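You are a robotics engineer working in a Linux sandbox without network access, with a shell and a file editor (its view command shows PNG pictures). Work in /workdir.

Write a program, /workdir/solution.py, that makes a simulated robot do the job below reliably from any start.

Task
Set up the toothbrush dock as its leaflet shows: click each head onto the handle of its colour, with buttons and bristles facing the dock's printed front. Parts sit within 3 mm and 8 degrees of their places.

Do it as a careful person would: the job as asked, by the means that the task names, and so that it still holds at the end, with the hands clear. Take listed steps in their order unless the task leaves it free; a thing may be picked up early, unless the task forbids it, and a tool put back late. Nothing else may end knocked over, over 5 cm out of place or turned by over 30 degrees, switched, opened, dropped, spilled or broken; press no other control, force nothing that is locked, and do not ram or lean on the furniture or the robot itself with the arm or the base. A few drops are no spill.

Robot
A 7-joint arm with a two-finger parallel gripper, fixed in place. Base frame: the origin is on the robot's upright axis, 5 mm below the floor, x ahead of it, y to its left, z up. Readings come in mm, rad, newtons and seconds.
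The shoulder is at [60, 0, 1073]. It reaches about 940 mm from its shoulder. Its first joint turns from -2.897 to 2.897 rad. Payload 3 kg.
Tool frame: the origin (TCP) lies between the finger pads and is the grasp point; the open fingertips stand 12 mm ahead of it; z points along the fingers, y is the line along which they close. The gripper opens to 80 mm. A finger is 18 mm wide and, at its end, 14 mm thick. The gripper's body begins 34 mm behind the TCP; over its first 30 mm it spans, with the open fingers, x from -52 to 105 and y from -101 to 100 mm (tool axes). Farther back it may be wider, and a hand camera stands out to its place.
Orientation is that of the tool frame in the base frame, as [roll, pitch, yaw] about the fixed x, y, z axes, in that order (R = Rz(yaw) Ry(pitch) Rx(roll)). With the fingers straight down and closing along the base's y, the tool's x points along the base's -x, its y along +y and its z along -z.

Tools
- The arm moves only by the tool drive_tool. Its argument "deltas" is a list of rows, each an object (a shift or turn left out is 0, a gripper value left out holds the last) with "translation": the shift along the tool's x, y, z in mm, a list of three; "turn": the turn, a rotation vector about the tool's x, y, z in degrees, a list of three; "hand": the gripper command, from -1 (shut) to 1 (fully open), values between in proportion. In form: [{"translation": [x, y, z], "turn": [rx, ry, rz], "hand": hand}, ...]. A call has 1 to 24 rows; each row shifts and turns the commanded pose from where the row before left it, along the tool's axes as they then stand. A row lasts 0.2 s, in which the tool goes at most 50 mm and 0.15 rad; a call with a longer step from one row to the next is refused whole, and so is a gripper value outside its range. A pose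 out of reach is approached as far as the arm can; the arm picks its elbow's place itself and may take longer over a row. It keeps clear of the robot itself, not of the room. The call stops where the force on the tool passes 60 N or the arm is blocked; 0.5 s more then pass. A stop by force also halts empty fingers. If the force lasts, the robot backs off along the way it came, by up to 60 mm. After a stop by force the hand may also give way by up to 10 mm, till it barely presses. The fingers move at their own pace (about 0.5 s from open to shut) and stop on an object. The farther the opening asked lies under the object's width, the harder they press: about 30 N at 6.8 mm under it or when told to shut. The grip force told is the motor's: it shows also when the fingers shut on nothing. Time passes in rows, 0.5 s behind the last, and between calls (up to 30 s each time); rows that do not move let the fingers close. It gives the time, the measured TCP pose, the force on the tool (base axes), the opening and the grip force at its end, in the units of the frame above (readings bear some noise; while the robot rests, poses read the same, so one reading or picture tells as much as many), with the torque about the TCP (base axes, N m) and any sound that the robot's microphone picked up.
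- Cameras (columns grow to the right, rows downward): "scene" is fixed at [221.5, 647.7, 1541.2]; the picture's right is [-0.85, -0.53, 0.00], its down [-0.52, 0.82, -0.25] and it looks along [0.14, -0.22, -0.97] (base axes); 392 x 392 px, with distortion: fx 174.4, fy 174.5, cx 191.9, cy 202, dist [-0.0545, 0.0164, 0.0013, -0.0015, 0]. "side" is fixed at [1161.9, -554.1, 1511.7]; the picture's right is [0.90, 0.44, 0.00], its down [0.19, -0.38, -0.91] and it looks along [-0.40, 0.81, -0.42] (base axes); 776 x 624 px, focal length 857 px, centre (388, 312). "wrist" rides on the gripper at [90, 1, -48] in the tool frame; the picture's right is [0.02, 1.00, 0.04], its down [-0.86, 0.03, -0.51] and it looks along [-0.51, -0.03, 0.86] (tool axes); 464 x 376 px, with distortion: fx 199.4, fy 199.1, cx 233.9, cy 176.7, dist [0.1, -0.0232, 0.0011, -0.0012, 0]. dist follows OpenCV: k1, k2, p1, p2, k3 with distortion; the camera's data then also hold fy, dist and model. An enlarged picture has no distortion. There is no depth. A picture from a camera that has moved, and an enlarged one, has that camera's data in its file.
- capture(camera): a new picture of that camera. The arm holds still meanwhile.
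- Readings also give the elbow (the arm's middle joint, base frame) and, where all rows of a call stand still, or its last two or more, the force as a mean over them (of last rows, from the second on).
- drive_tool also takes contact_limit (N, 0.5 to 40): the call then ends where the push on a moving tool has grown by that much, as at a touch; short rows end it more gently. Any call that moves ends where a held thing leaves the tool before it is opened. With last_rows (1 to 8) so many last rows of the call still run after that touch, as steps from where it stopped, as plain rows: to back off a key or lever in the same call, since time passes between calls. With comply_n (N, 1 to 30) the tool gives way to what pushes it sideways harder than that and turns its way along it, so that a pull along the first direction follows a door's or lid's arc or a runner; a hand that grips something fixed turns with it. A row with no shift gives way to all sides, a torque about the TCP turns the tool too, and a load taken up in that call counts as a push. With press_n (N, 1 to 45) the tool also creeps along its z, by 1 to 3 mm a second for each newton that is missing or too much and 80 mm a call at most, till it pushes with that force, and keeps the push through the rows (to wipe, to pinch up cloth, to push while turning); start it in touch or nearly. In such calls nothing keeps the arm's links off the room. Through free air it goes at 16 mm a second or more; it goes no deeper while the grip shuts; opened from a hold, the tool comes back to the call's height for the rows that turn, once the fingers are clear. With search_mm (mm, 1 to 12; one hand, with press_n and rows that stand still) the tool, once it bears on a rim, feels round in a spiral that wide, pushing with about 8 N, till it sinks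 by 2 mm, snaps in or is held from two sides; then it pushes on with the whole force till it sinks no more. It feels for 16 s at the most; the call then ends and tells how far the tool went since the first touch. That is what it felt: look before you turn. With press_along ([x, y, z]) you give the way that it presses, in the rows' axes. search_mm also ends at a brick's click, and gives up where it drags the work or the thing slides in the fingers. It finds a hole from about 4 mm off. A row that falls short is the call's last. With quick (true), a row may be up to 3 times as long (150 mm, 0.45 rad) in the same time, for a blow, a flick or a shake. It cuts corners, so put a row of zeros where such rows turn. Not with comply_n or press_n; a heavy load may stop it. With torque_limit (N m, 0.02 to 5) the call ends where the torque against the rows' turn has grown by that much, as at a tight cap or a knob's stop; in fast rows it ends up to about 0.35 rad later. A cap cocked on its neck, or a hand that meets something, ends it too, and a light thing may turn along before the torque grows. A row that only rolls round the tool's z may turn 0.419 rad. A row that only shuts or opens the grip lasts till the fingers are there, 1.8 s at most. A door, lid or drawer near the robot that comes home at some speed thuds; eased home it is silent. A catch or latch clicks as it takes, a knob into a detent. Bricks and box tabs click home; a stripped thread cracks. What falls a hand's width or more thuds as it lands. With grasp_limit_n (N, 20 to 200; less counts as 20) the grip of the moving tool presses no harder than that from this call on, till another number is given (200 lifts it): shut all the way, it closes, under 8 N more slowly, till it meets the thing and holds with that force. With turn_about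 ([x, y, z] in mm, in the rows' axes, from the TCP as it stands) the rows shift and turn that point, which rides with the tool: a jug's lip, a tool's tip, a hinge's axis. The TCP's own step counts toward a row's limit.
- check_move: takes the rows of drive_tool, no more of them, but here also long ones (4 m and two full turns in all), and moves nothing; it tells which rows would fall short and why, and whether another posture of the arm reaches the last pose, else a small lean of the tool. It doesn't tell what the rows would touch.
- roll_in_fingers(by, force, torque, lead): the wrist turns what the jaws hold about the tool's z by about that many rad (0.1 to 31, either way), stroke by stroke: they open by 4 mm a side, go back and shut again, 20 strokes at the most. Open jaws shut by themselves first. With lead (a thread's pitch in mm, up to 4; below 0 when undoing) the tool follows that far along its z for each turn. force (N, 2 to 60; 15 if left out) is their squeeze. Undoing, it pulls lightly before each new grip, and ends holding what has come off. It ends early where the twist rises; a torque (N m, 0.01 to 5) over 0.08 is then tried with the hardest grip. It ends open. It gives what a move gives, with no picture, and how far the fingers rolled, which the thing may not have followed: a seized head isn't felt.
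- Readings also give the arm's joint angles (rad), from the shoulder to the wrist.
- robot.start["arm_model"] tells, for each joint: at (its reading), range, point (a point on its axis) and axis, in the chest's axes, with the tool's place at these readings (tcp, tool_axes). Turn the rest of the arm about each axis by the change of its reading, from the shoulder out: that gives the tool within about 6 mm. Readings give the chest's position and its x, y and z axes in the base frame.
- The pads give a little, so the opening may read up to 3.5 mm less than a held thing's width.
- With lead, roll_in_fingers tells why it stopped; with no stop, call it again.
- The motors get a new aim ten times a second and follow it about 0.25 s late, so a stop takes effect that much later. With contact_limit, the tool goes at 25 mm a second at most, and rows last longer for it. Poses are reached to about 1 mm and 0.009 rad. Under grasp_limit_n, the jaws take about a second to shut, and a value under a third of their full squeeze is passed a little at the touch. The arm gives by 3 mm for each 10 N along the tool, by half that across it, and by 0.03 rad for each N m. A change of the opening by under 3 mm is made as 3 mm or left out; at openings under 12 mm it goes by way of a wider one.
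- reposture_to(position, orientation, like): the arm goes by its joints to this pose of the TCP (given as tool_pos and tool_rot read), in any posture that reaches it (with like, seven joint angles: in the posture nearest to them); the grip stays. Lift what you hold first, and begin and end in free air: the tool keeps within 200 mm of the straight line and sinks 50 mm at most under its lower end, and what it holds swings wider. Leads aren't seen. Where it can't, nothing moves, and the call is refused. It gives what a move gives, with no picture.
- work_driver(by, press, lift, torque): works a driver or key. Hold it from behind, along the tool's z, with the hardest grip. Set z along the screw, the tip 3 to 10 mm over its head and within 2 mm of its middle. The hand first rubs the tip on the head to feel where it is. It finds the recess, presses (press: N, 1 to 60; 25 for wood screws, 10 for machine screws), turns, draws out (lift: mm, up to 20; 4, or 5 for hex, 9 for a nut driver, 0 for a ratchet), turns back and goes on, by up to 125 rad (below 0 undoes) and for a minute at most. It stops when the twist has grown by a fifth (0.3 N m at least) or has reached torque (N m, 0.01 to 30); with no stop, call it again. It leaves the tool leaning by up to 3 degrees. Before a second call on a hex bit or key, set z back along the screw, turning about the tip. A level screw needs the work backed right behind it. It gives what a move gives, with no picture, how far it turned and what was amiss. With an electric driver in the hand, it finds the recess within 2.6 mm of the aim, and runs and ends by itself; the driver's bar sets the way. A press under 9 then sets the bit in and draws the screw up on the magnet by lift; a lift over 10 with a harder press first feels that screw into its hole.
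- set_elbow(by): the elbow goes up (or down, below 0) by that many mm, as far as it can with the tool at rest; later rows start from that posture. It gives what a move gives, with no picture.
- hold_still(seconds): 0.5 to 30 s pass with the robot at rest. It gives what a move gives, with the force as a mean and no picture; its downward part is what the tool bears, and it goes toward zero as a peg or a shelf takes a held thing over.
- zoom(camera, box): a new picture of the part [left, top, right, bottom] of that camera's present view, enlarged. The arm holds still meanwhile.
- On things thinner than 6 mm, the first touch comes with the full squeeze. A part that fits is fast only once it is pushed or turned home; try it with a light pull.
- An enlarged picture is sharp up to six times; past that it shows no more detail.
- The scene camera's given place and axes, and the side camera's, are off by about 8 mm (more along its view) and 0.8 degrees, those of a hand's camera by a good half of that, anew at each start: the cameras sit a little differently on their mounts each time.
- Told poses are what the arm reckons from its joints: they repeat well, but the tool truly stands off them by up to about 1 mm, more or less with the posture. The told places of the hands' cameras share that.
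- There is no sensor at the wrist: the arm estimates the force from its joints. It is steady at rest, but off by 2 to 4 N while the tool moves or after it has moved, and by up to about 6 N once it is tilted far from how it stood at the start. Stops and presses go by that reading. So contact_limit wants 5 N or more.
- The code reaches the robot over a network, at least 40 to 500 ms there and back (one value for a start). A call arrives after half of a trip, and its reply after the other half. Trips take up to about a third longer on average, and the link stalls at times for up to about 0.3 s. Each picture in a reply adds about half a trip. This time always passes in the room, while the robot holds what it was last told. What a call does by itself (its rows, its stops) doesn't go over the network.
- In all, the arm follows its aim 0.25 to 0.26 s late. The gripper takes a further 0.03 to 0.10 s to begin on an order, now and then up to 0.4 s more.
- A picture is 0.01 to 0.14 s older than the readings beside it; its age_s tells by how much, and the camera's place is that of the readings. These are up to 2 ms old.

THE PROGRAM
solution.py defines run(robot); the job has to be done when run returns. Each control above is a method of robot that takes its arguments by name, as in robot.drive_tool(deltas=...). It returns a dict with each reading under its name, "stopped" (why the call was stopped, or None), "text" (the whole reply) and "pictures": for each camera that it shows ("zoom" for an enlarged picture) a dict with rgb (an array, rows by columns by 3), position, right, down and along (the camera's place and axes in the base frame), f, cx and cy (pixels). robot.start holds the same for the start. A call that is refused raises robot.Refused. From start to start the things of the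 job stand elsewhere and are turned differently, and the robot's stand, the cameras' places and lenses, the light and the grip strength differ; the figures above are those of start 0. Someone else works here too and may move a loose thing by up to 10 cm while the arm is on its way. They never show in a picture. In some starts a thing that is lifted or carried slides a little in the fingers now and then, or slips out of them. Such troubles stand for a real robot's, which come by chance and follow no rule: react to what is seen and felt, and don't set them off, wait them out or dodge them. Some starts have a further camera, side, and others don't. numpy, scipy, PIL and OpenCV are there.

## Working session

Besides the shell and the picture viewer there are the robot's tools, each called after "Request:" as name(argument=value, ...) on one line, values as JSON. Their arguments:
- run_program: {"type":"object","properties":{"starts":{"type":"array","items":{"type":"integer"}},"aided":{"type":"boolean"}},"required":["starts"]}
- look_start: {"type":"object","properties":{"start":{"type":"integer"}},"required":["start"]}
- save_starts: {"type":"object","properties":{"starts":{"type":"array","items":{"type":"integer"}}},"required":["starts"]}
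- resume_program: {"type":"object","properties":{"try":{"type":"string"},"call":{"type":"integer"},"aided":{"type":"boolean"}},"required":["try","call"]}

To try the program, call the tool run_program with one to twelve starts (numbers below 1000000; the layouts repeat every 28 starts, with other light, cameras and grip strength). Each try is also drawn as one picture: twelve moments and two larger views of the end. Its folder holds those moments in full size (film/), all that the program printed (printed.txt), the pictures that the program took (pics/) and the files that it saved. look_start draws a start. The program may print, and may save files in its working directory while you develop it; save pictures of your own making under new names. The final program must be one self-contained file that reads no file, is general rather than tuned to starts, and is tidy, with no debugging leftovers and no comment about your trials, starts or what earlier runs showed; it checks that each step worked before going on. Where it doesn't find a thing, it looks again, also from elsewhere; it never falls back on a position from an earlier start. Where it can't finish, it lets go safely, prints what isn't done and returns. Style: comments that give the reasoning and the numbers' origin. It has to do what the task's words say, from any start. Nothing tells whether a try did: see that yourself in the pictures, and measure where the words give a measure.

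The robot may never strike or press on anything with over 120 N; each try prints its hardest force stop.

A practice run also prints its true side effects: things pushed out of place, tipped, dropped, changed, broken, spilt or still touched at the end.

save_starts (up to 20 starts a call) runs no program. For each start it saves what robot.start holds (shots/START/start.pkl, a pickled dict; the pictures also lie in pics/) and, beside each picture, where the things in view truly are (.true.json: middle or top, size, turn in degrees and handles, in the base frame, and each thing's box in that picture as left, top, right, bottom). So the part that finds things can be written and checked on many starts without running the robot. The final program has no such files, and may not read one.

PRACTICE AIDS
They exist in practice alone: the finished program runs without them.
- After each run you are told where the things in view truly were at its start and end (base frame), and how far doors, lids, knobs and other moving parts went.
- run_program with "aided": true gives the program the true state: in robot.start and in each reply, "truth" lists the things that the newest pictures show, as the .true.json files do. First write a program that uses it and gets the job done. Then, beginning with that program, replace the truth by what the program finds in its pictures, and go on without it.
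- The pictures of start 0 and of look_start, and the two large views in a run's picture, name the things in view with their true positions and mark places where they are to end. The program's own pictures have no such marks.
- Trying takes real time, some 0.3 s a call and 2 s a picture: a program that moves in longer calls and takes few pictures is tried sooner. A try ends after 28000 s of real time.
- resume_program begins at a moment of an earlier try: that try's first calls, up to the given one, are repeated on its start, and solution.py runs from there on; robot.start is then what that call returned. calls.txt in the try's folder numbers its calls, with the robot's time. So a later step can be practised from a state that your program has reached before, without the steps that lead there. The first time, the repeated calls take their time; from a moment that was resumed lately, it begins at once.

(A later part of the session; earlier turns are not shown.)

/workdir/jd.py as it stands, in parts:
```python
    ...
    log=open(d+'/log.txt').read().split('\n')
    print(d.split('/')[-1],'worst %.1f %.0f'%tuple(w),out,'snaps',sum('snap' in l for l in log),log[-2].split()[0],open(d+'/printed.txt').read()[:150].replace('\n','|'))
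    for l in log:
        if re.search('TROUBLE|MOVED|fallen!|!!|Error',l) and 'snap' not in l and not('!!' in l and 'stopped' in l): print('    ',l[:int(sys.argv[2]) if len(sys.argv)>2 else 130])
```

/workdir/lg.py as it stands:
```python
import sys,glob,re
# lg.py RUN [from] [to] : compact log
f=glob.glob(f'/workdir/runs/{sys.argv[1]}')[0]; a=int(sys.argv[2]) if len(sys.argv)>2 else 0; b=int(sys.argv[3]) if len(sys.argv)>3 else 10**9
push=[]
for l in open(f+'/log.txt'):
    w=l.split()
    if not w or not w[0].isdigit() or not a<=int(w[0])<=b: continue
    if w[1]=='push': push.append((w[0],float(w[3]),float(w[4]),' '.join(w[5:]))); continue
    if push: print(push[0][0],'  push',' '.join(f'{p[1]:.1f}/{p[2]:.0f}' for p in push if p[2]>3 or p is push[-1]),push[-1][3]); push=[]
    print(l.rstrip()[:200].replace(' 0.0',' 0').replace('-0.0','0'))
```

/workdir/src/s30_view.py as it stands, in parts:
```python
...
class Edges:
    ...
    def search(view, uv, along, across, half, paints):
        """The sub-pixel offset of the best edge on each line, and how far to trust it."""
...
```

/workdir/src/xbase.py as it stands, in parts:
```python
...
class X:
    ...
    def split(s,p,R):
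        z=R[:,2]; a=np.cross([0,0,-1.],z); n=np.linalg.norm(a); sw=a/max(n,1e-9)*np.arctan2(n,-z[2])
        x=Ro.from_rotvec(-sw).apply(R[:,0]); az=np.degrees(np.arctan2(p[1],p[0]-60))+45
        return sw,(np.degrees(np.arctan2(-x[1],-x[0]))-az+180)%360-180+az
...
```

Request:
run_program(starts=[3,5,7,8,9,10,11,12,13], aided=true)

```text
start 3: the program ran to its end; ended at 1153 s after 608 calls; force stops 0; side effects: none; picture: runs/014_start3/film.png
truly, at the start (base frame, mm): toothbrush dock middle [648.0, 205.0, 839.0], turned -43.0 degrees; teal toothbrush handle middle [443.0, 534.0, 892.0], turned 34.0 degrees; pink toothbrush handle middle [395.0, 574.0, 892.0], turned -77.0 degrees; yellow brush head middle [337.0, 490.0, 853.0], turned 154.0 degrees; yellow brush head middle [388.0, 434.0, 853.0], turned -77.0 degrees; clear brush cover middle [472.0, 487.0, 861.0], turned -173.0 degrees; floss box middle [460.0, 406.0, 842.0], turned -140.0 degrees; toothpaste tube middle [502.0, 359.0, 876.0], turned -130.0 degrees; rinse cup middle [548.0, 431.0, 856.0], turned 4.0 degrees; teal brush head middle [360.0, 460.0, 853.0], turned 27.0 degrees; pink brush head middle [427.0, 427.0, 853.0], turned -122.0 degrees; toothbrush tray middle [445.0, 468.0, 826.0], turned -40.0 degrees
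truly, at the end (base frame, mm): toothbrush dock middle [648.0, 204.0, 839.0], turned -43.0 degrees; teal toothbrush handle middle [443.0, 534.0, 892.0], turned 34.0 degrees; pink toothbrush handle middle [395.0, 574.0, 892.0], turned -77.0 degrees; yellow brush head middle [727.0, 161.0, 877.0], turned -45.0 degrees; yellow brush head middle [710.0, 177.0, 877.0], turned -43.0 degrees; clear brush cover middle [720.0, 170.0, 877.0], turned -44.0 degrees; floss box middle [671.0, 138.0, 858.0], turned -43.0 degrees; toothpaste tube middle [725.0, 101.0, 892.0], turned -43.0 degrees; rinse cup middle [568.0, 282.0, 876.0], turned -72.0 degrees; teal brush head middle [360.0, 460.0, 853.0], turned 27.0 degrees; pink brush head middle [427.0, 427.0, 853.0], turned -122.0 degrees; tumbler middle [687.0, 485.0, 862.0], turned -91.0 degrees; toothbrush tray middle [445.0, 468.0, 826.0], turned -40.0 degrees; printer power key middle [830.0, 293.0, 860.0], slid to -0.0 (shut 0.0, open 2.0); scale tare button middle [572.0, 534.0, 835.0], slid to -0.0 (shut 0.0, open 2.0); teaspoon middle [757.0, 420.0, 824.0], turned 79.0 degrees
truly, parts that move: print key slides from 0 (shut) to 2 (open) mm: -0 at the start, -0 to -0 on the way, -0 at the end; next name key slides from 0 (shut) to 2 (open) mm: -0 at the start, -0 to -0 on the way, -0 at the end; printer power key slides from 0 (shut) to 2 (open) mm: -0 at the start, -0 to -0 on the way, -0 at the end; left drawer slides from 0 (shut) to 340 (open) mm: 0 at the start, 0 to 0 on the way, 0 at the end; scale tare button slides from 0 (shut) to 2 (open) mm: -0 at the start, -0 to -0 on the way, -0 at the end; tape cover turns from 0 (shut) to 115 (open) degrees: -0 at the start, -0 to -0 on the way, -0 at the end; thermometer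 key slides from 0 (shut) to 1 (open) mm: -0 at the start, -0 to -0 on the way, -0 at the end
Stopped: the cup is no longer where it was.
Not done: the cup has not been seen in its place.
Not done: the teal handle has not been seen in its place.
Not done: the pink handle has not been seen in its place.
Not done: the teal head has not been seen in its place.
Not done: the pink head has not been seen in its place.

start 5: the program ran to its end; ended at 886 s after 454 calls; force stops 0; side effects: none; picture: runs/014_start5/film.png
truly, at the start (base frame, mm): toothbrush dock middle [664.0, 219.0, 841.0], turned -56.0 degrees; teal toothbrush handle middle [471.0, 558.0, 897.0], turned -99.0 degrees; pink toothbrush handle middle [426.0, 605.0, 897.0], turned -112.0 degrees; yellow brush head middle [326.0, 535.0, 856.0], turned 161.0 degrees; yellow brush head middle [356.0, 499.0, 856.0], turned -3.0 degrees; clear brush cover middle [493.0, 498.0, 864.0], turned -170.0 degrees; floss box middle [474.0, 398.0, 844.0], turned -77.0 degrees; toothpaste tube middle [510.0, 367.0, 880.0], turned -174.0 degrees; rinse cup middle [578.0, 432.0, 859.0], turned -125.0 degrees; teal brush head middle [405.0, 456.0, 856.0], turned -61.0 degrees; pink brush head middle [445.0, 429.0, 856.0], turned -136.0 degrees; toothbrush tray middle [464.0, 488.0, 827.0], turned -47.0 degrees; tumbler middle [709.0, 500.0, 865.0], turned -37.0 degrees
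truly, at the end (base frame, mm): toothbrush dock middle [664.0, 219.0, 841.0], turned -56.0 degrees; teal toothbrush handle middle [646.0, 263.0, 914.0], turned -59.0 degrees; pink toothbrush handle middle [678.0, 216.0, 914.0], turned -56.0 degrees; yellow brush head middle [735.0, 155.0, 881.0], turned -56.0 degrees; yellow brush head middle [721.0, 176.0, 881.0], turned -57.0 degrees; clear brush cover middle [729.0, 167.0, 881.0], turned -56.0 degrees; floss box middle [672.0, 145.0, 861.0], turned 124.0 degrees; toothpaste tube middle [720.0, 95.0, 897.0], turned -56.0 degrees; rinse cup middle [598.0, 316.0, 876.0], turned -128.0 degrees; teal brush head middle [645.0, 263.0, 1001.0], turned -56.0 degrees; pink brush head middle [678.0, 215.0, 1001.0], turned -55.0 degrees; print key middle [847.0, 255.0, 861.0], slid to -0.0 (shut 0.0, open 2.0); next name key middle [845.0, 289.0, 861.0], slid to -0.0 (shut 0.0, open 2.0); printer power key middle [843.0, 323.0, 861.0], slid to -0.0 (shut 0.0, open 2.0); label printer middle [902.0, 274.0, 839.0], turned -86.0 degrees; thermometer key middle [919.0, 102.0, 828.0], slid to -0.0 (shut 0.0, open 1.0)
truly, parts that move: print key slides from 0 (shut) to 2 (open) mm: -0 at the start, -0 to -0 on the way, -0 at the end; next name key slides from 0 (shut) to 2 (open) mm: -0 at the start, -0 to -0 on the way, -0 at the end; printer power key slides from 0 (shut) to 2 (open) mm: -0 at the start, -0 to -0 on the way, -0 at the end; left drawer slides from 0 (shut) to 340 (open) mm: 0 at the start, 0 to 0 on the way, 0 at the end; tape cover turns from 0 (shut) to 115 (open) degrees: -0 at the start, -0 to -0 on the way, -0 at the end; scale tare button slides from 0 (shut) to 2 (open) mm: -0 at the start, -0 to -0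 on the way, -0 at the end; thermometer key slides from 0 (shut) to 1 (open) mm: -0 at the start, -0 to -0 on the way, -0 at the end; soap dispenser pump slides from 0 (shut) to 13 (open) mm: -0 at the start, -0 to -0 on the way, -0 at the end

start 7: the program ran to its end; ended at 877 s after 528 calls; force stops 0; side effects: none; picture: runs/014_start7/film.png
truly, at the start (base frame, mm): toothbrush dock middle [638.0, 204.0, 838.0], turned -58.0 degrees; teal toothbrush handle middle [447.0, 512.0, 887.0], turned 14.0 degrees; pink toothbrush handle middle [415.0, 561.0, 887.0], turned -82.0 degrees; yellow brush head middle [378.0, 412.0, 851.0], turned -149.0 degrees; yellow brush head middle [335.0, 482.0, 851.0], turned 6.0 degrees; clear brush cover middle [470.0, 454.0, 858.0], turned -47.0 degrees; floss box middle [439.0, 374.0, 841.0], turned 178.0 degrees; toothpaste tube middle [452.0, 340.0, 872.0], turned -8.0 degrees; rinse cup middle [525.0, 403.0, 854.0], turned 74.0 degrees; teal brush head middle [360.0, 507.0, 851.0], turned 126.0 degrees; pink brush head middle [358.0, 447.0, 851.0], turned -87.0 degrees; toothbrush tray middle [431.0, 453.0, 826.0], turned -57.0 degrees
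truly, at the end (base frame, mm): toothbrush dock middle [639.0, 204.0, 838.0], turned -58.0 degrees; teal toothbrush handle middle [623.0, 245.0, 902.0], turned -60.0 degrees; pink toothbrush handle middle [651.0, 201.0, 902.0], turned -54.0 degrees; yellow brush head middle [701.0, 147.0, 873.0], turned -60.0 degrees; yellow brush head middle [689.0, 166.0, 873.0], turned -60.0 degrees; clear brush cover middle [696.0, 157.0, 873.0], turned 122.0 degrees; floss box middle [644.0, 139.0, 855.0], turned 123.0 degrees; toothpaste tube middle [686.0, 93.0, 887.0], turned 122.0 degrees; rinse cup middle [584.0, 292.0, 868.0], turned 120.0 degrees; teal brush head middle [623.0, 244.0, 979.0], turned -58.0 degrees; pink brush head middle [651.0, 200.0, 979.0], turned -57.0 degrees; print key middle [799.0, 247.0, 861.0], slid to -0.0 (shut 0.0, open 2.0); next name key middle [797.0, 280.0, 861.0], slid to -0.0 (shut 0.0, open 2.0); printer power key middle [795.0, 314.0, 861.0], slid to -0.0 (shut 0.0, open 2.0); label printer middle [854.0, 266.0, 838.0], turned -87.0 degrees; teaspoon middle [689.0, 404.0, 823.0], turned 31.0 degrees
truly, parts that move: scale tare button slides from 0 (shut) to 2 (open) mm: -0 at the start, -0 to -0 on the way, -0 at the end; print key slides from 0 (shut) to 2 (open) mm: -0 at the start, -0 to -0 on the way, -0 at the end; next name key slides from 0 (shut) to 2 (open) mm: -0 at the start, -0 to -0 on the way, -0 at the end; printer power key slides from 0 (shut) to 2 (open) mm: -0 at the start, -0 to -0 on the way, -0 at the end; left drawer slides from 0 (shut) to 340 (open) mm: 0 at the start, 0 to 0 on the way, 0 at the end; tape cover turns from 0 (shut) to 115 (open) degrees: -0 at the start, -0 to -0 on the way, -0 at the end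; thermometer key slides from 0 (shut) to 2 (open) mm: -0 at the start, -0 to -0 on the way, -0 at the end

start 8: the program ran to its end; ended at 956 s after 512 calls; force stops 0; side effects: none; picture: runs/014_start8/film.png
truly, at the start (base frame, mm): toothbrush dock middle [671.0, 310.0, 845.0], turned -52.0 degrees; teal toothbrush handle middle [435.0, 609.0, 895.0], turned -90.0 degrees; pink toothbrush handle middle [391.0, 649.0, 895.0], turned -149.0 degrees; yellow brush head middle [399.0, 502.0, 858.0], turned -122.0 degrees; yellow brush head middle [361.0, 563.0, 858.0], turned 17.0 degrees; clear brush cover middle [482.0, 556.0, 865.0], turned 57.0 degrees; floss box middle [456.0, 484.0, 847.0], turned 138.0 degrees; toothpaste tube middle [483.0, 440.0, 879.0], turned -9.0 degrees; rinse cup middle [531.0, 497.0, 861.0], turned 121.0 degrees; teal brush head middle [380.0, 528.0, 858.0], turned -74.0 degrees; pink brush head middle [342.0, 585.0, 858.0], turned 163.0 degrees; toothbrush tray middle [434.0, 546.0, 832.0], turned -42.0 degrees
truly, at the end (base frame, mm): toothbrush dock middle [670.0, 309.0, 845.0], turned -53.0 degrees; teal toothbrush handle middle [651.0, 348.0, 910.0], turned -55.0 degrees; pink toothbrush handle middle [682.0, 307.0, 910.0], turned -55.0 degrees; yellow brush head middle [723.0, 274.0, 881.0], turned -52.0 degrees; yellow brush head middle [737.0, 256.0, 881.0], turned -54.0 degrees; clear brush cover middle [730.0, 266.0, 880.0], turned -53.0 degrees; floss box middle [680.0, 244.0, 862.0], turned 127.0 degrees; toothpaste tube middle [726.0, 201.0, 895.0], turned 127.0 degrees; rinse cup middle [606.0, 395.0, 876.0], turned 84.0 degrees; teal brush head middle [650.0, 348.0, 988.0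], turned -52.0 degrees; pink brush head middle [682.0, 307.0, 988.0], turned -52.0 degrees; printer power key middle [869.0, 420.0, 867.0], slid to -0.0 (shut 0.0, open 2.0); next name key middle [892.0, 395.0, 867.0], slid to -0.0 (shut 0.0, open 2.0); print key middle [915.0, 369.0, 867.0], slid to -0.0 (shut 0.0, open 2.0); tumbler middle [733.0, 566.0, 866.0], turned -73.0 degrees; teaspoon middle [795.0, 494.0, 830.0], turned 64.0 degrees
truly, parts that move: scale tare button slides from 0 (shut) to 2 (open) mm: -0 at the start, -0 to -0 on the way, -0 at the end; printer power key slides from 0 (shut) to 2 (open) mm: -0 at the start, -0 to -0 on the way, -0 at the end; print key slides from 0 (shut) to 2 (open) mm: -0 at the start, -0 to -0 on the way, -0 at the end; next name key slides from 0 (shut) to 2 (open) mm: -0 at the start, -0 to -0 on the way, -0 at the end; left drawer slides from 0 (shut) to 340 (open) mm: 0 at the start, 0 to 0 on the way, 0 at the end; thermometer key slides from 0 (shut) to 2 (open) mm: -0 at the start, -0 to -0 on the way, -0 at the end

start 9: the program ran to its end; ended at 637 s after 395 calls; force stops 0; side effects: none; picture: runs/014_start9/film.png
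truly, at the start (base frame, mm): toothbrush dock middle [537.0, 546.0, 849.0], turned -31.0 degrees; teal toothbrush handle middle [211.0, 743.0, 904.0], turned -62.0 degrees; pink toothbrush handle middle [156.0, 776.0, 904.0], turned -96.0 degrees; yellow brush head middle [184.0, 613.0, 864.0], turned -103.0 degrees; yellow brush head middle [158.0, 669.0, 864.0], turned 16.0 degrees; clear brush cover middle [267.0, 717.0, 872.0], turned 152.0 degrees; floss box middle [247.0, 581.0, 852.0], turned 94.0 degrees; toothpaste tube middle [300.0, 571.0, 887.0], turned -52.0 degrees; rinse cup middle [320.0, 639.0, 867.0], turned 130.0 degrees; teal brush head middle [121.0, 697.0, 864.0], turned 158.0 degrees; pink brush head middle [185.0, 645.0, 864.0], turned -65.0 degrees
truly, at the end (base frame, mm): toothbrush dock middle [537.0, 546.0, 849.0], turned -31.0 degrees; teal toothbrush handle middle [211.0, 743.0, 904.0], turned -62.0 degrees; pink toothbrush handle middle [156.0, 776.0, 904.0], turned -96.0 degrees; yellow brush head middle [606.0, 533.0, 889.0], turned -29.0 degrees; yellow brush head middle [628.0, 520.0, 889.0], turned -31.0 degrees; clear brush cover middle [618.0, 527.0, 888.0], turned -30.0 degrees; floss box middle [462.0, 545.0, 869.0], turned -18.0 degrees; toothpaste tube middle [639.0, 459.0, 904.0], turned 150.0 degrees; rinse cup middle [268.0, 699.0, 867.0], turned 129.0 degrees; teal brush head middle [121.0, 697.0, 864.0], turned 158.0 degrees; pink brush head middle [185.0, 645.0, 864.0], turned -65.0 degrees; teaspoon middle [534.0, 737.0, 833.0], turned 63.0 degrees; tumbler middle [472.0, 788.0, 870.0], turned -32.0 degrees; left drawer middle [456.0, 598.0, 679.0], slid to 0.0 (shut 0.0, open 340.0); print key middle [658.0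, 686.0, 869.0], slid to -0.0 (shut 0.0, open 2.0); next name key middle [649.0, 719.0, 869.0], slid to -0.0 (shut 0.0, open 2.0)
truly, parts that move: print key slides from 0 (shut) to 2 (open) mm: -0 at the start, -0 to -0 on the way, -0 at the end; next name key slides from 0 (shut) to 2 (open) mm: -0 at the start, -0 to -0 on the way, -0 at the end; printer power key slides from 0 (shut) to 2 (open) mm: -0 at the start, -0 to -0 on the way, -0 at the end; scale tare button slides from 0 (shut) to 2 (open) mm: -0 at the start, -0 to -0 on the way, -0 at the end; soap dispenser pump slides from 0 (shut) to 13 (open) mm: -0 at the start, -0 to -0 on the way, -0 at the end; left drawer slides from 0 (shut) to 340 (open) mm: 0 at the start, 0 to 0 on the way, 0 at the end; thermometer key slides from 0 (shut) to 1 (open) mm: -0 at the start, -0 to -0 on the way, -0 at the end; tape cover turns from 0 (shut) to 115 (open) degrees: -0 at the start, -0 to -0 on the way, -0 at the end
Stopped: the floss box was not found.
Not done: the toothpaste tube has not been seen in its place.
Not done: the floss box has not been seen in its place.
Not done: the cup has not been seen in its place.
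Not done: the teal handle has not been seen in its place.
Not done: the pink handle has not been seen in its place.
Not done: the teal head has not been seen in its place.
Not done: the pink head has not been seen in its place.

start 10: the program ran to its end; ended at 547 s after 257 calls; force stops 0; side effects: none; picture: runs/014_start10/film.png
truly, at the start (base frame, mm): toothbrush dock middle [567.0, 545.0, 837.0], turned -48.0 degrees; teal toothbrush handle middle [250.0, 798.0, 892.0], turned -128.0 degrees; pink toothbrush handle middle [195.0, 834.0, 892.0], turned -129.0 degrees; yellow brush head middle [126.0, 764.0, 851.0], turned 170.0 degrees; yellow brush head middle [157.0, 712.0, 851.0], turned 13.0 degrees; clear brush cover middle [312.0, 747.0, 859.0], turned -103.0 degrees; floss box middle [293.0, 653.0, 840.0], turned -19.0 degrees; toothpaste tube middle [329.0, 621.0, 875.0], turned -78.0 degrees; rinse cup middle [375.0, 720.0, 854.0], turned -142.0 degrees; teal brush head middle [216.0, 670.0, 851.0], turned -124.0 degrees; pink brush head middle [216.0, 706.0, 851.0], turned -59.0 degrees
truly, at the end (base frame, mm): toothbrush dock middle [567.0, 545.0, 837.0], turned -48.0 degrees; teal toothbrush handle middle [250.0, 798.0, 892.0], turned -128.0 degrees; pink toothbrush handle middle [195.0, 834.0, 892.0], turned -129.0 degrees; yellow brush head middle [647.0, 493.0, 876.0], turned -49.0 degrees; yellow brush head middle [630.0, 511.0, 876.0], turned -50.0 degrees; clear brush cover middle [312.0, 747.0, 859.0], turned -103.0 degrees; floss box middle [293.0, 653.0, 840.0], turned -19.0 degrees; toothpaste tube middle [329.0, 621.0, 875.0], turned -78.0 degrees; rinse cup middle [375.0, 720.0, 854.0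], turned -142.0 degrees; teal brush head middle [216.0, 670.0, 851.0], turned -124.0 degrees; pink brush head middle [216.0, 706.0, 851.0], turned -59.0 degrees; toothbrush tray middle [258.0, 729.0, 823.0], turned -34.0 degrees; scale tare button middle [386.0, 860.0, 832.0], slid to -0.0 (shut 0.0, open 2.0); tumbler middle [510.0, 808.0, 857.0], turned -37.0 degrees; scale middle [416.0, 957.0, 821.0], turned -50.0 degrees; teaspoon middle [567.0, 752.0, 819.0], turned 58.0 degrees
truly, parts that move: printer power key slides from 0 (shut) to 2 (open) mm: -0 at the start, -0 to -0 on the way, -0 at the end; next name key slides from 0 (shut) to 2 (open) mm: -0 at the start, -0 to -0 on the way, -0 at the end; print key slides from 0 (shut) to 2 (open) mm: -0 at the start, -0 to -0 on the way, -0 at the end; left drawer slides from 0 (shut) to 340 (open) mm: 37 at the start, 37 to 37 on the way, 37 at the end; scale tare button slides from 0 (shut) to 2 (open) mm: -0 at the start, -0 to -0 on the way, -0 at the end; soap dispenser pump slides from 0 (shut) to 13 (open) mm: -0 at the start, -0 to -0 on the way, -0 at the end; thermometer key slides from 0 (shut) to 2 (open) mm: -0 at the start, -0 to -0 on the way, -0 at the end
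Stopped: something near the cover has been moved.
Not done: the cover has not been seen in its place.
Not done: the toothpaste tube has not been seen in its place.
Not done: the floss box has not been seen in its place.
Not done: the cup has not been seen in its place.
Not done: the teal handle has not been seen in its place.
Not done: the pink handle has not been seen in its place.
Not done: the teal head has not been seen in its place.
Not done: the pink head has not been seen in its place.

start 11: the program ran to its end; ended at 877 s after 530 calls; force stops 0; side effects: none; picture: runs/014_start11/film.png
truly, at the start (base frame, mm): toothbrush dock middle [563.0, 342.0, 832.0], turned -29.0 degrees; teal toothbrush handle middle [390.0, 645.0, 881.0], turned -72.0 degrees; pink toothbrush handle middle [359.0, 695.0, 881.0], turned -123.0 degrees; yellow brush head middle [350.0, 553.0, 845.0], turned -128.0 degrees; yellow brush head middle [307.0, 617.0, 845.0], turned 4.0 degrees; clear brush cover middle [403.0, 584.0, 852.0], turned -63.0 degrees; floss box middle [350.0, 512.0, 834.0], turned -50.0 degrees; toothpaste tube middle [390.0, 472.0, 866.0], turned 0.0 degrees; rinse cup middle [463.0, 531.0, 847.0], turned 126.0 degrees; teal brush head middle [295.0, 583.0, 845.0], turned -71.0 degrees; pink brush head middle [259.0, 631.0, 845.0], turned 148.0 degrees
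truly, at the end (base frame, mm): toothbrush dock middle [563.0, 342.0, 832.0], turned -29.0 degrees; teal toothbrush handle middle [530.0, 370.0, 896.0], turned -32.0 degrees; pink toothbrush handle middle [575.0, 345.0, 896.0], turned -24.0 degrees; yellow brush head middle [645.0, 320.0, 867.0], turned -29.0 degrees; yellow brush head middle [625.0, 331.0, 867.0], turned -29.0 degrees; clear brush cover middle [635.0, 327.0, 867.0], turned -29.0 degrees; floss box middle [599.0, 287.0, 849.0], turned -29.0 degrees; toothpaste tube middle [657.0, 266.0, 881.0], turned 150.0 degrees; rinse cup middle [472.0, 392.0, 862.0], turned 122.0 degrees; teal brush head middle [530.0, 369.0, 974.0], turned -29.0 degrees; pink brush head middle [575.0, 344.0, 974.0], turned -29.0 degrees; printer power key middle [810.0, 432.0, 854.0], slid to -0.0 (shut 0.0, open 2.0); tumbler middle [597.0, 586.0, 855.0], turned -58.0 degrees; next name key middle [844.0, 433.0, 854.0], slid to -0.0 (shut 0.0, open 2.0); print key middle [878.0, 434.0, 854.0], slid to -0.0 (shut 0.0, open 2.0); toothbrush dock leaflet middle [876.0, 62.0, 943.0], turned -46.0 degrees
truly, parts that move: printer power key slides from 0 (shut) to 2 (open) mm: -0 at the start, -0 to -0 on the way, -0 at the end; next name key slides from 0 (shut) to 2 (open) mm: -0 at the start, -0 to -0 on the way, -0 at the end; left drawer slides from 0 (shut) to 340 (open) mm: 0 at the start, 0 to 0 on the way, 0 at the end; scale tare button slides from 0 (shut) to 2 (open) mm: -0 at the start, -0 to -0 on the way, -0 at the end; soap dispenser pump slides from 0 (shut) to 13 (open) mm: -0 at the start, -0 to -0 on the way, -0 at the end; print key slides from 0 (shut) to 2 (open) mm: -0 at the start, -0 to -0 on the way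, -0 at the end; thermometer key slides from 0 (shut) to 1 (open) mm: -0 at the start, -0 to -0 on the way, -0 at the end

start 12: the program ran to its end; ended at 965 s after 615 calls; force stops 0; side effects: none; picture: runs/014_start12/film.png
truly, at the start (base frame, mm): toothbrush dock middle [687.0, 283.0, 838.0], turned -40.0 degrees; teal toothbrush handle middle [471.0, 657.0, 888.0], turned -57.0 degrees; pink toothbrush handle middle [433.0, 704.0, 888.0], turned -99.0 degrees; yellow brush head middle [370.0, 648.0, 851.0], turned 166.0 degrees; yellow brush head middle [415.0, 587.0, 851.0], turned -76.0 degrees; clear brush cover middle [511.0, 603.0, 859.0], turned 108.0 degrees; floss box middle [454.0, 513.0, 840.0], turned 121.0 degrees; toothpaste tube middle [491.0, 480.0, 873.0], turned 24.0 degrees; rinse cup middle [539.0, 524.0, 854.0], turned -42.0 degrees; teal brush head middle [383.0, 622.0, 851.0], turned 26.0 degrees; pink brush head middle [431.0, 562.0, 851.0], turned -121.0 degrees; toothbrush tray middle [459.0, 594.0, 825.0], turned -51.0 degrees
truly, at the end (base frame, mm): toothbrush dock middle [688.0, 283.0, 838.0], turned -40.0 degrees; teal toothbrush handle middle [660.0, 317.0, 904.0], turned -42.0 degrees; pink toothbrush handle middle [701.0, 283.0, 904.0], turned -41.0 degrees; yellow brush head middle [766.0, 245.0, 874.0], turned -40.0 degrees; yellow brush head middle [749.0, 260.0, 874.0], turned -41.0 degrees; clear brush cover middle [759.0, 253.0, 874.0], turned -41.0 degrees; floss box middle [714.0, 220.0, 856.0], turned 140.0 degrees; toothpaste tube middle [768.0, 187.0, 888.0], turned 140.0 degrees; rinse cup middle [605.0, 351.0, 869.0], turned -8.0 degrees; teal brush head middle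 [659.0, 316.0, 984.0], turned -40.0 degrees; pink brush head middle [700.0, 283.0, 984.0], turned -40.0 degrees; next name key middle [850.0, 373.0, 860.0], slid to -0.0 (shut 0.0, open 2.0); print key middle [871.0, 346.0, 860.0], slid to -0.0 (shut 0.0, open 2.0); printer power key middle [830.0, 400.0, 860.0], slid to -0.0 (shut 0.0, open 2.0); label printer middle [906.0, 393.0, 837.0], turned -53.0 degrees; teaspoon middle [780.0, 500.0, 823.0], turned 14.0 degrees
truly, parts that move: printer power key slides from 0 (shut) to 2 (open) mm: -0 at the start, -0 to -0 on the way, -0 at the end; print key slides from 0 (shut) to 2 (open) mm: -0 at the start, -0 to -0 on the way, -0 at the end; next name key slides from 0 (shut) to 2 (open) mm: -0 at the start, -0 to -0 on the way, -0 at the end; left drawer slides from 0 (shut) to 340 (open) mm: 0 at the start, 0 to 0 on the way, 0 at the end; scale tare button slides from 0 (shut) to 2 (open) mm: -0 at the start, -0 to -0 on the way, -0 at the end; tape cover turns from 0 (shut) to 115 (open) degrees: -0 at the start, -0 to -0 on the way, -0 at the end; soap dispenser pump slides from 0 (shut) to 13 (open) mm: -0 at the start, -0 to -0 on the way, -0 at the end

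start 13: the program ran to its end; ended at 1098 s after 634 calls; force stops 0; side effects: none; picture: runs/014_start13/film.png
truly, at the start (base frame, mm): toothbrush dock middle [662.0, 174.0, 844.0], turned -42.0 degrees; teal toothbrush handle middle [482.0, 542.0, 901.0], turned 105.0 degrees; pink toothbrush handle middle [442.0, 597.0, 901.0], turned -165.0 degrees; yellow brush head middle [334.0, 550.0, 859.0], turned 180.0 degrees; yellow brush head middle [426.0, 451.0, 859.0], turned -139.0 degrees; clear brush cover middle [503.0, 473.0, 868.0], turned 10.0 degrees; floss box middle [444.0, 376.0, 847.0], turned -42.0 degrees; toothpaste tube middle [496.0, 345.0, 884.0], turned 99.0 degrees; rinse cup middle [543.0, 404.0, 863.0], turned -163.0 degrees; teal brush head middle [393.0, 480.0, 859.0], turned -67.0 degrees; pink brush head middle [354.0, 495.0, 859.0], turned -10.0 degrees; toothbrush tray middle [466.0, 474.0, 830.0], turned -54.0 degrees; scale tare button middle [655.0, 563.0, 839.0], slid to -0.0 (shut 0.0, open 2.0); tumbler middle [707.0, 470.0, 869.0], turned -83.0 degrees; scale middle [644.0, 665.0, 829.0], turned -27.0 degrees
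truly, at the end (base frame, mm): toothbrush dock middle [661.0, 173.0, 844.0], turned -42.0 degrees; teal toothbrush handle middle [632.0, 214.0, 918.0], turned -41.0 degrees; pink toothbrush handle middle [675.0, 174.0, 918.0], turned -42.0 degrees; yellow brush head middle [746.0, 127.0, 885.0], turned -42.0 degrees; yellow brush head middle [727.0, 145.0, 885.0], turned -42.0 degrees; clear brush cover middle [737.0, 138.0, 885.0], turned 137.0 degrees; floss box middle [686.0, 103.0, 865.0], turned 138.0 degrees; toothpaste tube middle [745.0, 64.0, 901.0], turned -43.0 degrees; rinse cup middle [572.0, 253.0, 880.0], turned 68.0 degrees; teal brush head middle [393.0, 480.0, 860.0], turned -67.0 degrees; pink brush head middle [354.0, 495.0, 860.0], turned -10.0 degrees; toothbrush tray middle [466.0, 474.0, 830.0], turned -54.0 degrees; scale tare button middle [655.0, 563.0, 839.0], slid to -0.0 (shut 0.0, open 2.0); tumbler middle [707.0, 470.0, 869.0], turned -83.0 degrees; scale middle [644.0, 665.0, 829.0], turned -27.0 degrees; sponge middle [493.0, 829.0, 836.0]
truly, parts that move: scale tare button slides from 0 (shut) to 2 (open) mm: -0 at the start, -0 to -0 on the way, -0 at the end; printer power key slides from 0 (shut) to 2 (open) mm: -0 at the start, -0 to -0 on the way, -0 at the end; left drawer slides from 0 (shut) to 340 (open) mm: 42.2 at the start, 42.2 to 42.2 on the way, 42.2 at the end; next name key slides from 0 (shut) to 2 (open) mm: -0 at the start, -0 to -0 on the way, -0 at the end; print key slides from 0 (shut) to 2 (open) mm: -0 at the start, -0 to -0 on the way, -0 at the end
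Stopped: a move ended early (out of reach).
Not done: the teal head has not been seen in its place.
Not done: the pink head has not been seen in its place.
```

```bash
cd /workdir
python3 jd.py 014 150
```

```text
014_start3 worst 456.2 79 ['teal toothbrush handle 343.0 77', 'pink toothbrush handle 456.2 34', 'rinse cup 4.9 13', 'teal brush head 367.6 70', 'pink brush head 351.8 79'] snaps 0 608 Stopped: the cup is no longer where it was.|Not done: the cup has not been seen in its place.|Not done: the teal handle has not been seen in its place
     332 TROUBLE the cup is no longer where it was
     369 fallen! cup 5 0.83 err -0.5 0.8 -0.5 yaw 15 tilt 12/13
     427 TROUBLE the cup is no longer where it was
     464 fallen! cup 5 0.83 err 0.0 -0.3 -1.4 yaw 14 tilt 11/11
     467 !! None ['out of reach, approached as far as the arm can: row 6 (row 6: joint 1 at its end (1 is at the shoulder); short by 3.0 mm and 0.087 rad)'
     467 TROUBLE a move ended early (out of reach)
     468 !! None ['out of reach, approached as far as the arm can: row 1 (row 1: joint 1 at its end (1 is at the shoulder); short by 5.0 mm and 0.0 rad)']
     513 TROUBLE the cup is no longer where it was
     550 fallen! cup 5 0.82 err -0.7 1.0 0.1 yaw -19 tilt 13/12
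     607 TROUBLE the cup is no longer where it was
014_start5 worst 1.2 3 [] snaps 2 454 
014_start7 worst 1.9 4 [] snaps 2 528 
     301 MOVED rinse cup 62.03 [525.0 403.0 854.0] [467.0 425.0 854.0] 73.00 0 tcp [525.0 402.9 925.1]
     303 TROUBLE the cup is no longer where it was
014_start8 worst 1.7 2 [] snaps 2 512 
014_start9 worst 455.8 171 ['teal toothbrush handle 334.7 31', 'pink toothbrush handle 455.8 65', 'floss box 129.0 16', 'rinse cup 193.9 0', 'teal brush head 423.7 171', 'pink brush head 404.3 34'] snaps 0 395 Stopped: the floss box was not found.|Not done: the toothpaste tube has not been seen in its place.|Not done: the floss box has not been seen in its p
     2 !! None ['stops so far: 1']
     3 !! None ['stops so far: 1']
     5 !! None ['stops so far: 1']
     6 !! None ['stops so far: 1']
     8 !! None ['stops so far: 1']
     10 !! None ['stops so far: 1']
     12 !! None ['stops so far: 1']
     14 !! None ['stops so far: 1']
     16 !! None ['stops so far: 1']
     17 !! None ['stops so far: 1']
     19 !! None ['stops so far: 1']
     21 !! None ['stops so far: 1']
     23 !! None ['stops so far: 1']
     25 !! None ['stops so far: 1']
     27 !! None ['stops so far: 1']
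     29 !! None ['stops so far: 1']
     30 !! None ['stops so far: 1']
     32 !! None ['stops so far: 1']
     34 !! None ['stops so far: 1']
     36 !! None ['stops so far: 1']
     38 !! None ['stops so far: 1']
     39 !! None ['stops so far: 1']
     40 !! None ['stops so far: 1']
     41 !! None ['stops so far: 1']
     43 !! None ['stops so far: 1']
     45 !! None ['stops so far: 1']
     47 !! None ['stops so far: 1']
     49 !! None ['stops so far: 1']
     51 !! None ['stops so far: 1']
     53 !! None ['stops so far: 1']
     55 !! None ['stops so far: 1']
     57 !! None ['stops so far: 1']
     59 !! None ['stops so far: 1']
     60 !! None ['stops so far: 1']
     61 !! None ['stops so far: 1']
     64 !! None ['stops so far: 1']
     65 !! None ['stops so far: 1']
     67 !! None ['stops so far: 1']
     68 !! None ['stops so far: 1']
     69 !! None ['stops so far: 1']
     70 !! None ['stops so far: 1']
     71 !! None ['stops so far: 1']
     72 !! None ['stops so far: 1']
     75 !! None ['stops so far: 1']
     78 !! None ['stops so far: 1']
     79 !! None ['stops so far: 1']
     80 !! None ['stops so far: 1']
     81 !! None ['stops so far: 1']
     82 !! None ['stops so far: 1']
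     83 !! None ['stops so far: 1']
     84 !! None ['stops so far: 1']
     85 !! None ['stops so far: 1']
     86 !! None ['stops so far: 1']
     87 !! None ['stops so far: 1']
     88 !! None ['stops so far: 1']
     91 !! None ['stops so far: 1']
     92 !! None ['stops so far: 1']
     94 !! None ['stops so far: 1']
     95 !! None ['stops so far: 1']
     96 !! None ['stops so far: 1']
     97 !! None ['stops so far: 1']
     98 !! None ['stops so far: 1']
     99 !! None ['stops so far: 1']
     102 !! None ['stops so far: 1']
     105 !! None ['stops so far: 1']
     106 !! None ['stops so far: 1']
     107 !! None ['stops so far: 1']
     108 !! None ['stops so far: 1']
     109 !! None ['stops so far: 1']
     110 !! None ['stops so far: 1']
     111 !! None ['stops so far: 1']
     112 !! None ['stops so far: 1']
     113 !! None ['stops so far: 1']
     114 !! None ['stops so far: 1']
     115 !! None ['stops so far: 1']
     116 !! None ['stops so far: 1']
     117 !! None ['stops so far: 1']
     118 !! None ['stops so far: 1']
     119 !! None ['stops so far: 1']
     120 !! None ['stops so far: 1']
     121 !! None ['stops so far: 1']
     122 !! None ['stops so far: 1']
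     123 !! None ['stops so far: 1']
     126 !! None ['stops so far: 1']
     127 !! None ['stops so far: 1']
     129 !! None ['stops so far: 1']
     130 !! None ['stops so far: 1']
     131 !! None ['stops so far: 1']
     132 !! None ['stops so far: 1']
     133 !! None ['stops so far: 1']
     134 !! None ['stops so far: 1']
     137 !! None ['stops so far: 1']
     140 !! None ['stops so far: 1']
     141 !! None ['stops so far: 1']
     142 !! None ['stops so far: 1']
     143 !! None ['stops so far: 1']
     144 !! None ['stops so far: 1']
     145 !! None ['stops so far: 1']
     146 !! None ['stops so far: 1']
     147 !! None ['stops so far: 1']
     148 !! None ['stops so far: 1']
     149 !! None ['stops so far: 1']
     150 !! None ['stops so far: 1']
     151 !! None ['stops so far: 1']
     152 !! None ['stops so far: 1']
     153 !! None ['stops so far: 1']
     154 !! None ['stops so far: 1']
     155 !! None ['stops so far: 1']
     156 !! None ['stops so far: 1']
     157 !! None ['stops so far: 1']
     159 !! None ['stops so far: 1']
     161 !! None ['stops so far: 1']
     162 !! None ['stops so far: 1']
     163 !! None ['stops so far: 1']
     166 !! None ['stops so far: 1']
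     167 !! None ['stops so far: 1']
     169 !! None ['stops so far: 1']
     170 !! None ['stops so far: 1']
     171 !! None ['stops so far: 1']
     172 !! None ['stops so far: 1']
     173 !! None ['stops so far: 1']
     174 !! None ['stops so far: 1']
     177 !! None ['stops so far: 1']
     180 !! None ['stops so far: 1']
     181 !! None ['stops so far: 1']
     182 !! None ['stops so far: 1']
     183 !! None ['stops so far: 1']
     184 !! None ['stops so far: 1']
     185 !! None ['stops so far: 1']
     186 !! None ['stops so far: 1']
     187 !! None ['stops so far: 1']
     188 !! None ['stops so far: 1']
     189 !! None ['stops so far: 1']
     190 !! None ['stops so far: 1']
     191 !! None ['stops so far: 1']
     192 !! None ['stops so far: 1']
     193 !! None ['stops so far: 1']
     194 !! None ['stops so far: 1']
     196 !! None ['stops so far: 1']
     198 !! None ['stops so far: 1']
     199 !! None ['stops so far: 1']
     202 !! None ['stops so far: 1']
     203 !! None ['stops so far: 1']
     204 MOVED rinse cup 79.40 [320.0 639.0 867.0] [268.0 699.0 867.0] 129.00 0 tcp [300.6 570.3 926.7]
     205 !! None ['stops so far: 1']
     206 !! None ['stops so far: 1']
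     207 !! None ['stops so far: 1']
     208 !! None ['stops so far: 1']
     209 !! None ['stops so far: 1']
     210 !! None ['stops so far: 1']
     213 !! None ['stops so far: 1']
     216 !! None ['stops so far: 1']
     217 !! None ['stops so far: 1']
     218 !! None ['stops so far: 1']
     219 !! None ['stops so far: 1']
     220 !! None ['stops so far: 1']
     221 !! None ['stops so far: 1']
     222 !! None ['stops so far: 1']
     223 !! None ['stops so far: 1']
     224 !! None ['stops so far: 1']
     225 !! None ['stops so far: 1']
     226 !! None ['stops so far: 1']
     227 !! None ['stops so far: 1']
     228 !! None ['stops so far: 1']
     229 !! None ['stops so far: 1']
     230 !! None ['stops so far: 1']
     231 !! None ['stops so far: 1']
     232 TROUBLE something near the floss box has been moved
     233 !! None ['stops so far: 1']
     234 !! None ['stops so far: 1']
     235 !! None ['stops so far: 1']
     237 !! None ['stops so far: 1']
     239 !! None ['stops so far: 1']
     240 !! None ['stops so far: 1']
     242 !! None ['stops so far: 1']
     244 !! None ['stops so far: 1']
     246 !! None ['stops so far: 1']
     248 !! None ['stops so far: 1']
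     250 !! None ['stops so far: 1']
     251 !! None ['stops so far: 1']
     253 !! None ['stops so far: 1']
     255 !! None ['stops so far: 1']
     257 !! None ['stops so far: 1']
     259 !! None ['stops so far: 1']
     260 !! None ['stops so far: 1']
     261 !! None ['stops so far: 1']
     262 !! None ['stops so far: 1']
     263 !! None ['stops so far: 1']
     266 !! None ['stops so far: 1']
     267 !! None ['stops so far: 1']
     269 !! None ['stops so far: 1']
     270 !! None ['stops so far: 1']
     271 !! None ['stops so far: 1']
     272 !! None ['stops so far: 1']
     273 !! None ['stops so far: 1']
     274 !! None ['stops so far: 1']
     275 !! None ['stops so far: 1']
     278 !! None ['stops so far: 1']
     281 !! None ['stops so far: 1']
     282 !! None ['stops so far: 1']
     283 !! None ['stops so far: 1']
     284 !! None ['stops so far: 1']
     285 !! None ['stops so far: 1']
     286 !! None ['stops so far: 1']
     287 !! None ['stops so far: 1']
     288 !! None ['stops so far: 1']
     291 !! None ['stops so far: 1']
     294 !! None ['stops so far: 1']
     295 !! None ['stops so far: 1']
     296 !! None ['stops so far: 1']
     297 !! None ['stops so far: 1']
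     298 !! None ['stops so far: 1']
     299 !! None ['stops so far: 1']
     300 !! None ['stops so far: 1']
     301 !! None ['stops so far: 1']
     302 !! None ['stops so far: 1']
     305 !! None ['stops so far: 1']
     308 !! None ['stops so far: 1']
     309 !! None ['stops so far: 1']
     310 !! None ['stops so far: 1']
     311 !! None ['stops so far: 1']
     312 !! None ['stops so far: 1']
     313 !! None ['stops so far: 1']
     314 !! None ['stops so far: 1']
     315 !! None ['stops so far: 1']
     316 !! None ['stops so far: 1']
     319 !! None ['stops so far: 1']
     322 !! None ['stops so far: 1']
     323 !! None ['stops so far: 1']
     324 !! None ['stops so far: 1']
     325 !! None ['stops so far: 1']
     326 !! None ['stops so far: 1']
     327 !! None ['stops so far: 1']
     328 !! None ['stops so far: 1']
     329 !! None ['stops so far: 1']
     330 !! None ['stops so far: 1']
     333 !! None ['stops so far: 1']
     336 !! None ['stops so far: 1']
     337 !! None ['stops so far: 1']
     338 !! None ['stops so far: 1']
     339 !! None ['stops so far: 1']
     340 !! None ['stops so far: 1']
     341 !! None ['stops so far: 1']
     342 !! None ['stops so far: 1']
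     343 !! None ['stops so far: 1']
     344 !! None ['stops so far: 1']
     347 !! None ['stops so far: 1']
     350 !! None ['stops so far: 1']
     351 !! None ['stops so far: 1']
     352 !! None ['stops so far: 1']
     353 !! None ['stops so far: 1']
     354 !! None ['stops so far: 1']
     355 !! None ['stops so far: 1']
     356 !! None ['stops so far: 1']
     357 !! None ['stops so far: 1']
     357 TROUBLE the floss box does not go into its place
     358 !! None ['stops so far: 1']
     359 !! None ['stops so far: 1']
     360 !! None ['stops so far: 1']
     362 !! None ['stops so far: 1']
     363 TROUBLE the floss box was not found
     364 !! None ['stops so far: 1']
     365 !! None ['stops so far: 1']
     367 !! None ['stops so far: 1']
     368 TROUBLE the floss box was not found
     369 !! None ['stops so far: 1']
     370 !! None ['stops so far: 1']
     372 !! None ['stops so far: 1']
     373 TROUBLE the floss box was not found
     374 !! None ['stops so far: 1']
     375 !! None ['stops so far: 1']
     377 !! None ['stops so far: 1']
     378 TROUBLE the floss box was not found
     379 !! None ['stops so far: 1']
     380 !! None ['stops so far: 1']
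     381 !! None ['stops so far: 1']
     384 !! None ['stops so far: 1']
     387 !! None ['stops so far: 1']
     388 !! None ['stops so far: 1']
     389 !! None ['stops so far: 1']
     390 !! None ['stops so far: 1']
     391 !! None ['stops so far: 1']
     392 !! None ['stops so far: 1']
     393 !! None ['stops so far: 1']
     394 !! None ['stops so far: 1']
     395 !! None ['stops so far: 1']
014_start10 worst 483.5 81 ['teal toothbrush handle 361.7 80', 'pink toothbrush handle 483.5 81', 'clear brush cover 408.3 55', 'floss box 342.8 29', 'toothpaste tube 364.7 30', 'rinse cup 144.7 0', 'teal brush head 366.5 76', 'pink brush head 424.7 11'] snaps 0 257 Stopped: something near the cover has been moved.|Not done: the cover has not been seen in its place.|Not done: the toothpaste tube has not been seen 
     65 fallen! right yellow head 4 0.45 err 121.7 268.2 -20.2 yaw -74 tilt 68/0
     73 fallen! left yellow head 4 0.44 err 120.3 265.1 -18.7 yaw -146 tilt 70/0
     175 TROUBLE something near the cover has been moved
     202 TROUBLE something near the cover has been moved
     229 TROUBLE something near the cover has been moved
     256 TROUBLE something near the cover has been moved
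014_start11 worst 1.0 5 [] snaps 2 530 
     69 fallen! left yellow head 5 0.43 err -12.1 186.7 -18.9 yaw -112 tilt 86/0
014_start12 worst 1.9 2 [] snaps 2 615 
     324 MOVED rinse cup 72.45 [539.0 524.0 854.0] [507.0 589.0 854.0] -44.00 0 tcp [539.6 524.9 928.2]
     326 TROUBLE the cup is no longer where it was
014_start13 worst 478.0 32 ['teal brush head 387.7 25', 'pink brush head 478.0 32'] snaps 0 634 Stopped: a move ended early (out of reach).|Not done: the teal head has not been seen in its place.|Not done: the pink head has not been seen in its p
     99 MOVED toothbrush dock 2.24 [662.0 174.0 844.0] [660.0 173.0 844.0] -42.00 0 tcp [425.3 453.1 934.7]
     280 TROUBLE the toothpaste tube does not go into its place
     304 MOVED toothpaste tube 12.81 [623.0 158.0 909.0] [631.0 152.0 901.0] 138.00 0 tcp [622.2 161.1 984.9]
     309 TROUBLE the toothpaste tube is no longer where it was
     606 !! None ['out of reach, approached as far as the arm can: row 8 (row 8: joint 1 at its end (1 is at the shoulder); short by 20.0 mm and 0.0 rad)']
     606 TROUBLE a move ended early (out of reach)
     615 !! None ['out of reach, approached as far as the arm can: row 8 (row 8: joint 1 at its end (1 is at the shoulder); short by 8.0 mm and 0.0 rad)']
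     615 TROUBLE a move ended early (out of reach)
     624 !! None ['out of reach, approached as far as the arm can: row 8 (row 8: joint 1 at its end (1 is at the shoulder); short by 10.0 mm and 0.0 rad)']
     624 TROUBLE a move ended early (out of reach)
     633 !! None ['out of reach, approached as far as the arm can: row 8 (row 8: joint 1 at its end (1 is at the shoulder); short by 16.0 mm and 0.0 rad)']
     633 TROUBLE a move ended early (out of reach)
```

```bash
cd /workdir && sed -i "s/'mean force',\"joints/'mean force','stops so far',\"joints/" src/xdebug.py && python3 - <<'EOF'
s=open('jd.py').read()
s=s[:s.index("    for l in log:")]+'''    ev=[l for l in log if re.search('TROUBLE|MOVED|fallen!|!!|Error',l) and 'snap' not in l and 'so far' not in l[:28] and 'left the tool' not in l[:70]*('!!' in l)]
    for l in ev[:9]: print('    ',l[:int(sys.argv[2]) if len(sys.argv)>2 else 130])
'''
s=s.replace("%tuple(w),out,","%tuple(w),out[:3],").replace("[:150].replace","[:70].replace")
open('jd.py','w').write(s)
s=open('lg.py').read().replace("    w=l.split()\n","    w=l.split()\n    if \"None ['stops so far\" in l: continue\n"); open('lg.py','w').write(s)
EOF
python3 lg.py 014_start9 0 36; python3 lg.py 014_start9 259 300 | cut -c1-130; python3 lg.py 014_start9 357 400 | cut -c1-130 | head -8; echo; python3 lg.py 014_start3 280 333 | cut -c1-130
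```

```text
1 !! stopped in row 2: the arm was blocked (arm near the robot's body); the commanded pose is now the measured one ['stops so far: 1', "stopped in row 2: the arm was blocked (arm near the robot's body
265  see [0.4 0.3 -0.4 0 0 0.2] 0.90 err -0.3 0.1 -0.4 yaw -0 tilt 0/0
268  see [0.0 0.1 -0.2 0 0 0] 0.90 err -0.4 0.1 -0.6 yaw -0 tilt 0/0
271  shut 16.50 16.59 30.10
276  held [0.4 1.6 0.4 2.4 -0.5 0] 0.87 err -0.1 0.5 -0.7 yaw 0 tilt 2/0 16.50 29.50
277  base [0.5 0.1 0 0 0 0] 0.65
279  held [0 1.7 0.1 2.1 0 0.2] 0.87 err 1.2 1.5 -0.2 yaw 0 tilt 2/3 16.50 29.60
280  base [0.3 0.2 0 0 0 0] 0.70
285   push 9.2/4 9.2/10 [0.0 0.5]
289  held [0.1 1.9 0.1 2.7 0.1 0.1] 0.87 err 0.6 1.9 -0.7 yaw 0 tilt 3/5 16.50 30.70
290  base [0.5 0.4 0 0 0 0] 0.71
292  held [-0.2 0.2 0 0.3 0.1 -0.1] 0.87 err 1.3 2.2 -1.2 yaw 0 tilt 1/7 16.50 29.50
293  base [0.2 0.2 -0.1 0 0 0] 0.66
357 TROUBLE the floss box does not go into its place
363 dock anew 0.93 [536.7 546.5 825.1]
363  review floss box 00 190.39
363 TROUBLE the floss box was not found
368 dock anew 0.93 [536.7 546.5 825.1]
368 TROUBLE the floss box was not found
373 dock anew 0.92 [536.7 546.5 825.1]
373 TROUBLE the floss box was not found

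282   push -0.2/3 -0.3/12 [-0.1 -0.4]
289 plan cup 57 2.51 [30.0 -10.0 0 0 63.9] [-112.0 0 20.0]
293  review teal handle 0.51 60.58
294  see [-0.2 0.2 1.8 0 0 0] 0.69 err 0.3 1.0 0.3 yaw 0 tilt 0/0
297  see [-0.3 -0.2 0.4 0 0 0.1] 0.58 err -0.1 0.8 0.7 yaw 0 tilt 0/0
300  shut 55.80 56.47 21.10
303  held [-0.2 1.0 -0.1 0.6 0 0] 0.79 err -0.2 0.5 0.3 yaw 1 tilt 1/0 55.80 21.50
304  base [0.3 0 -0.2 0 0 0] 0.88
306  held [5.9 3.0 -1.6 2.6 -5.0 0] 0.75 err 2.2 1.8 -1.5 yaw 1 tilt 5/1 55.80 20.90
307  base [0.2 0.1 -0.1 0 0 0] 0.79
312   push 4.8/5 4.2/10 3.1/13 2.7/16 [3.6 0.6]
323 inspect toothpaste tube 2 0.86 0.19 0.63 err 0.4 0.8 0.3 yaw 0 tilt 0/0
323 inspect floss box 2 0.88 0.38 0.13 err -0.7 0.7 0.1 yaw -0 tilt 0/0
323 inspect cup 2 0.48 3.88 1.19 err -0.1 0.8 0 yaw 1 tilt 1/13
323 plan cup 108 2.24 [30.0 -10.0 0 0 63.9] [-112.0 0 20.0]
328  see [0.5 -0.1 -0.1 0 0 0] 0.58 err 0.4 0.7 -0.1 yaw 1 tilt 1/13
331  see [0.1 0.3 -0.7 0 0 0.2] 0.37 err 0.4 1.0 -0.8 yaw 1 tilt 1/13
332 TROUBLE the cup is no longer where it was
```

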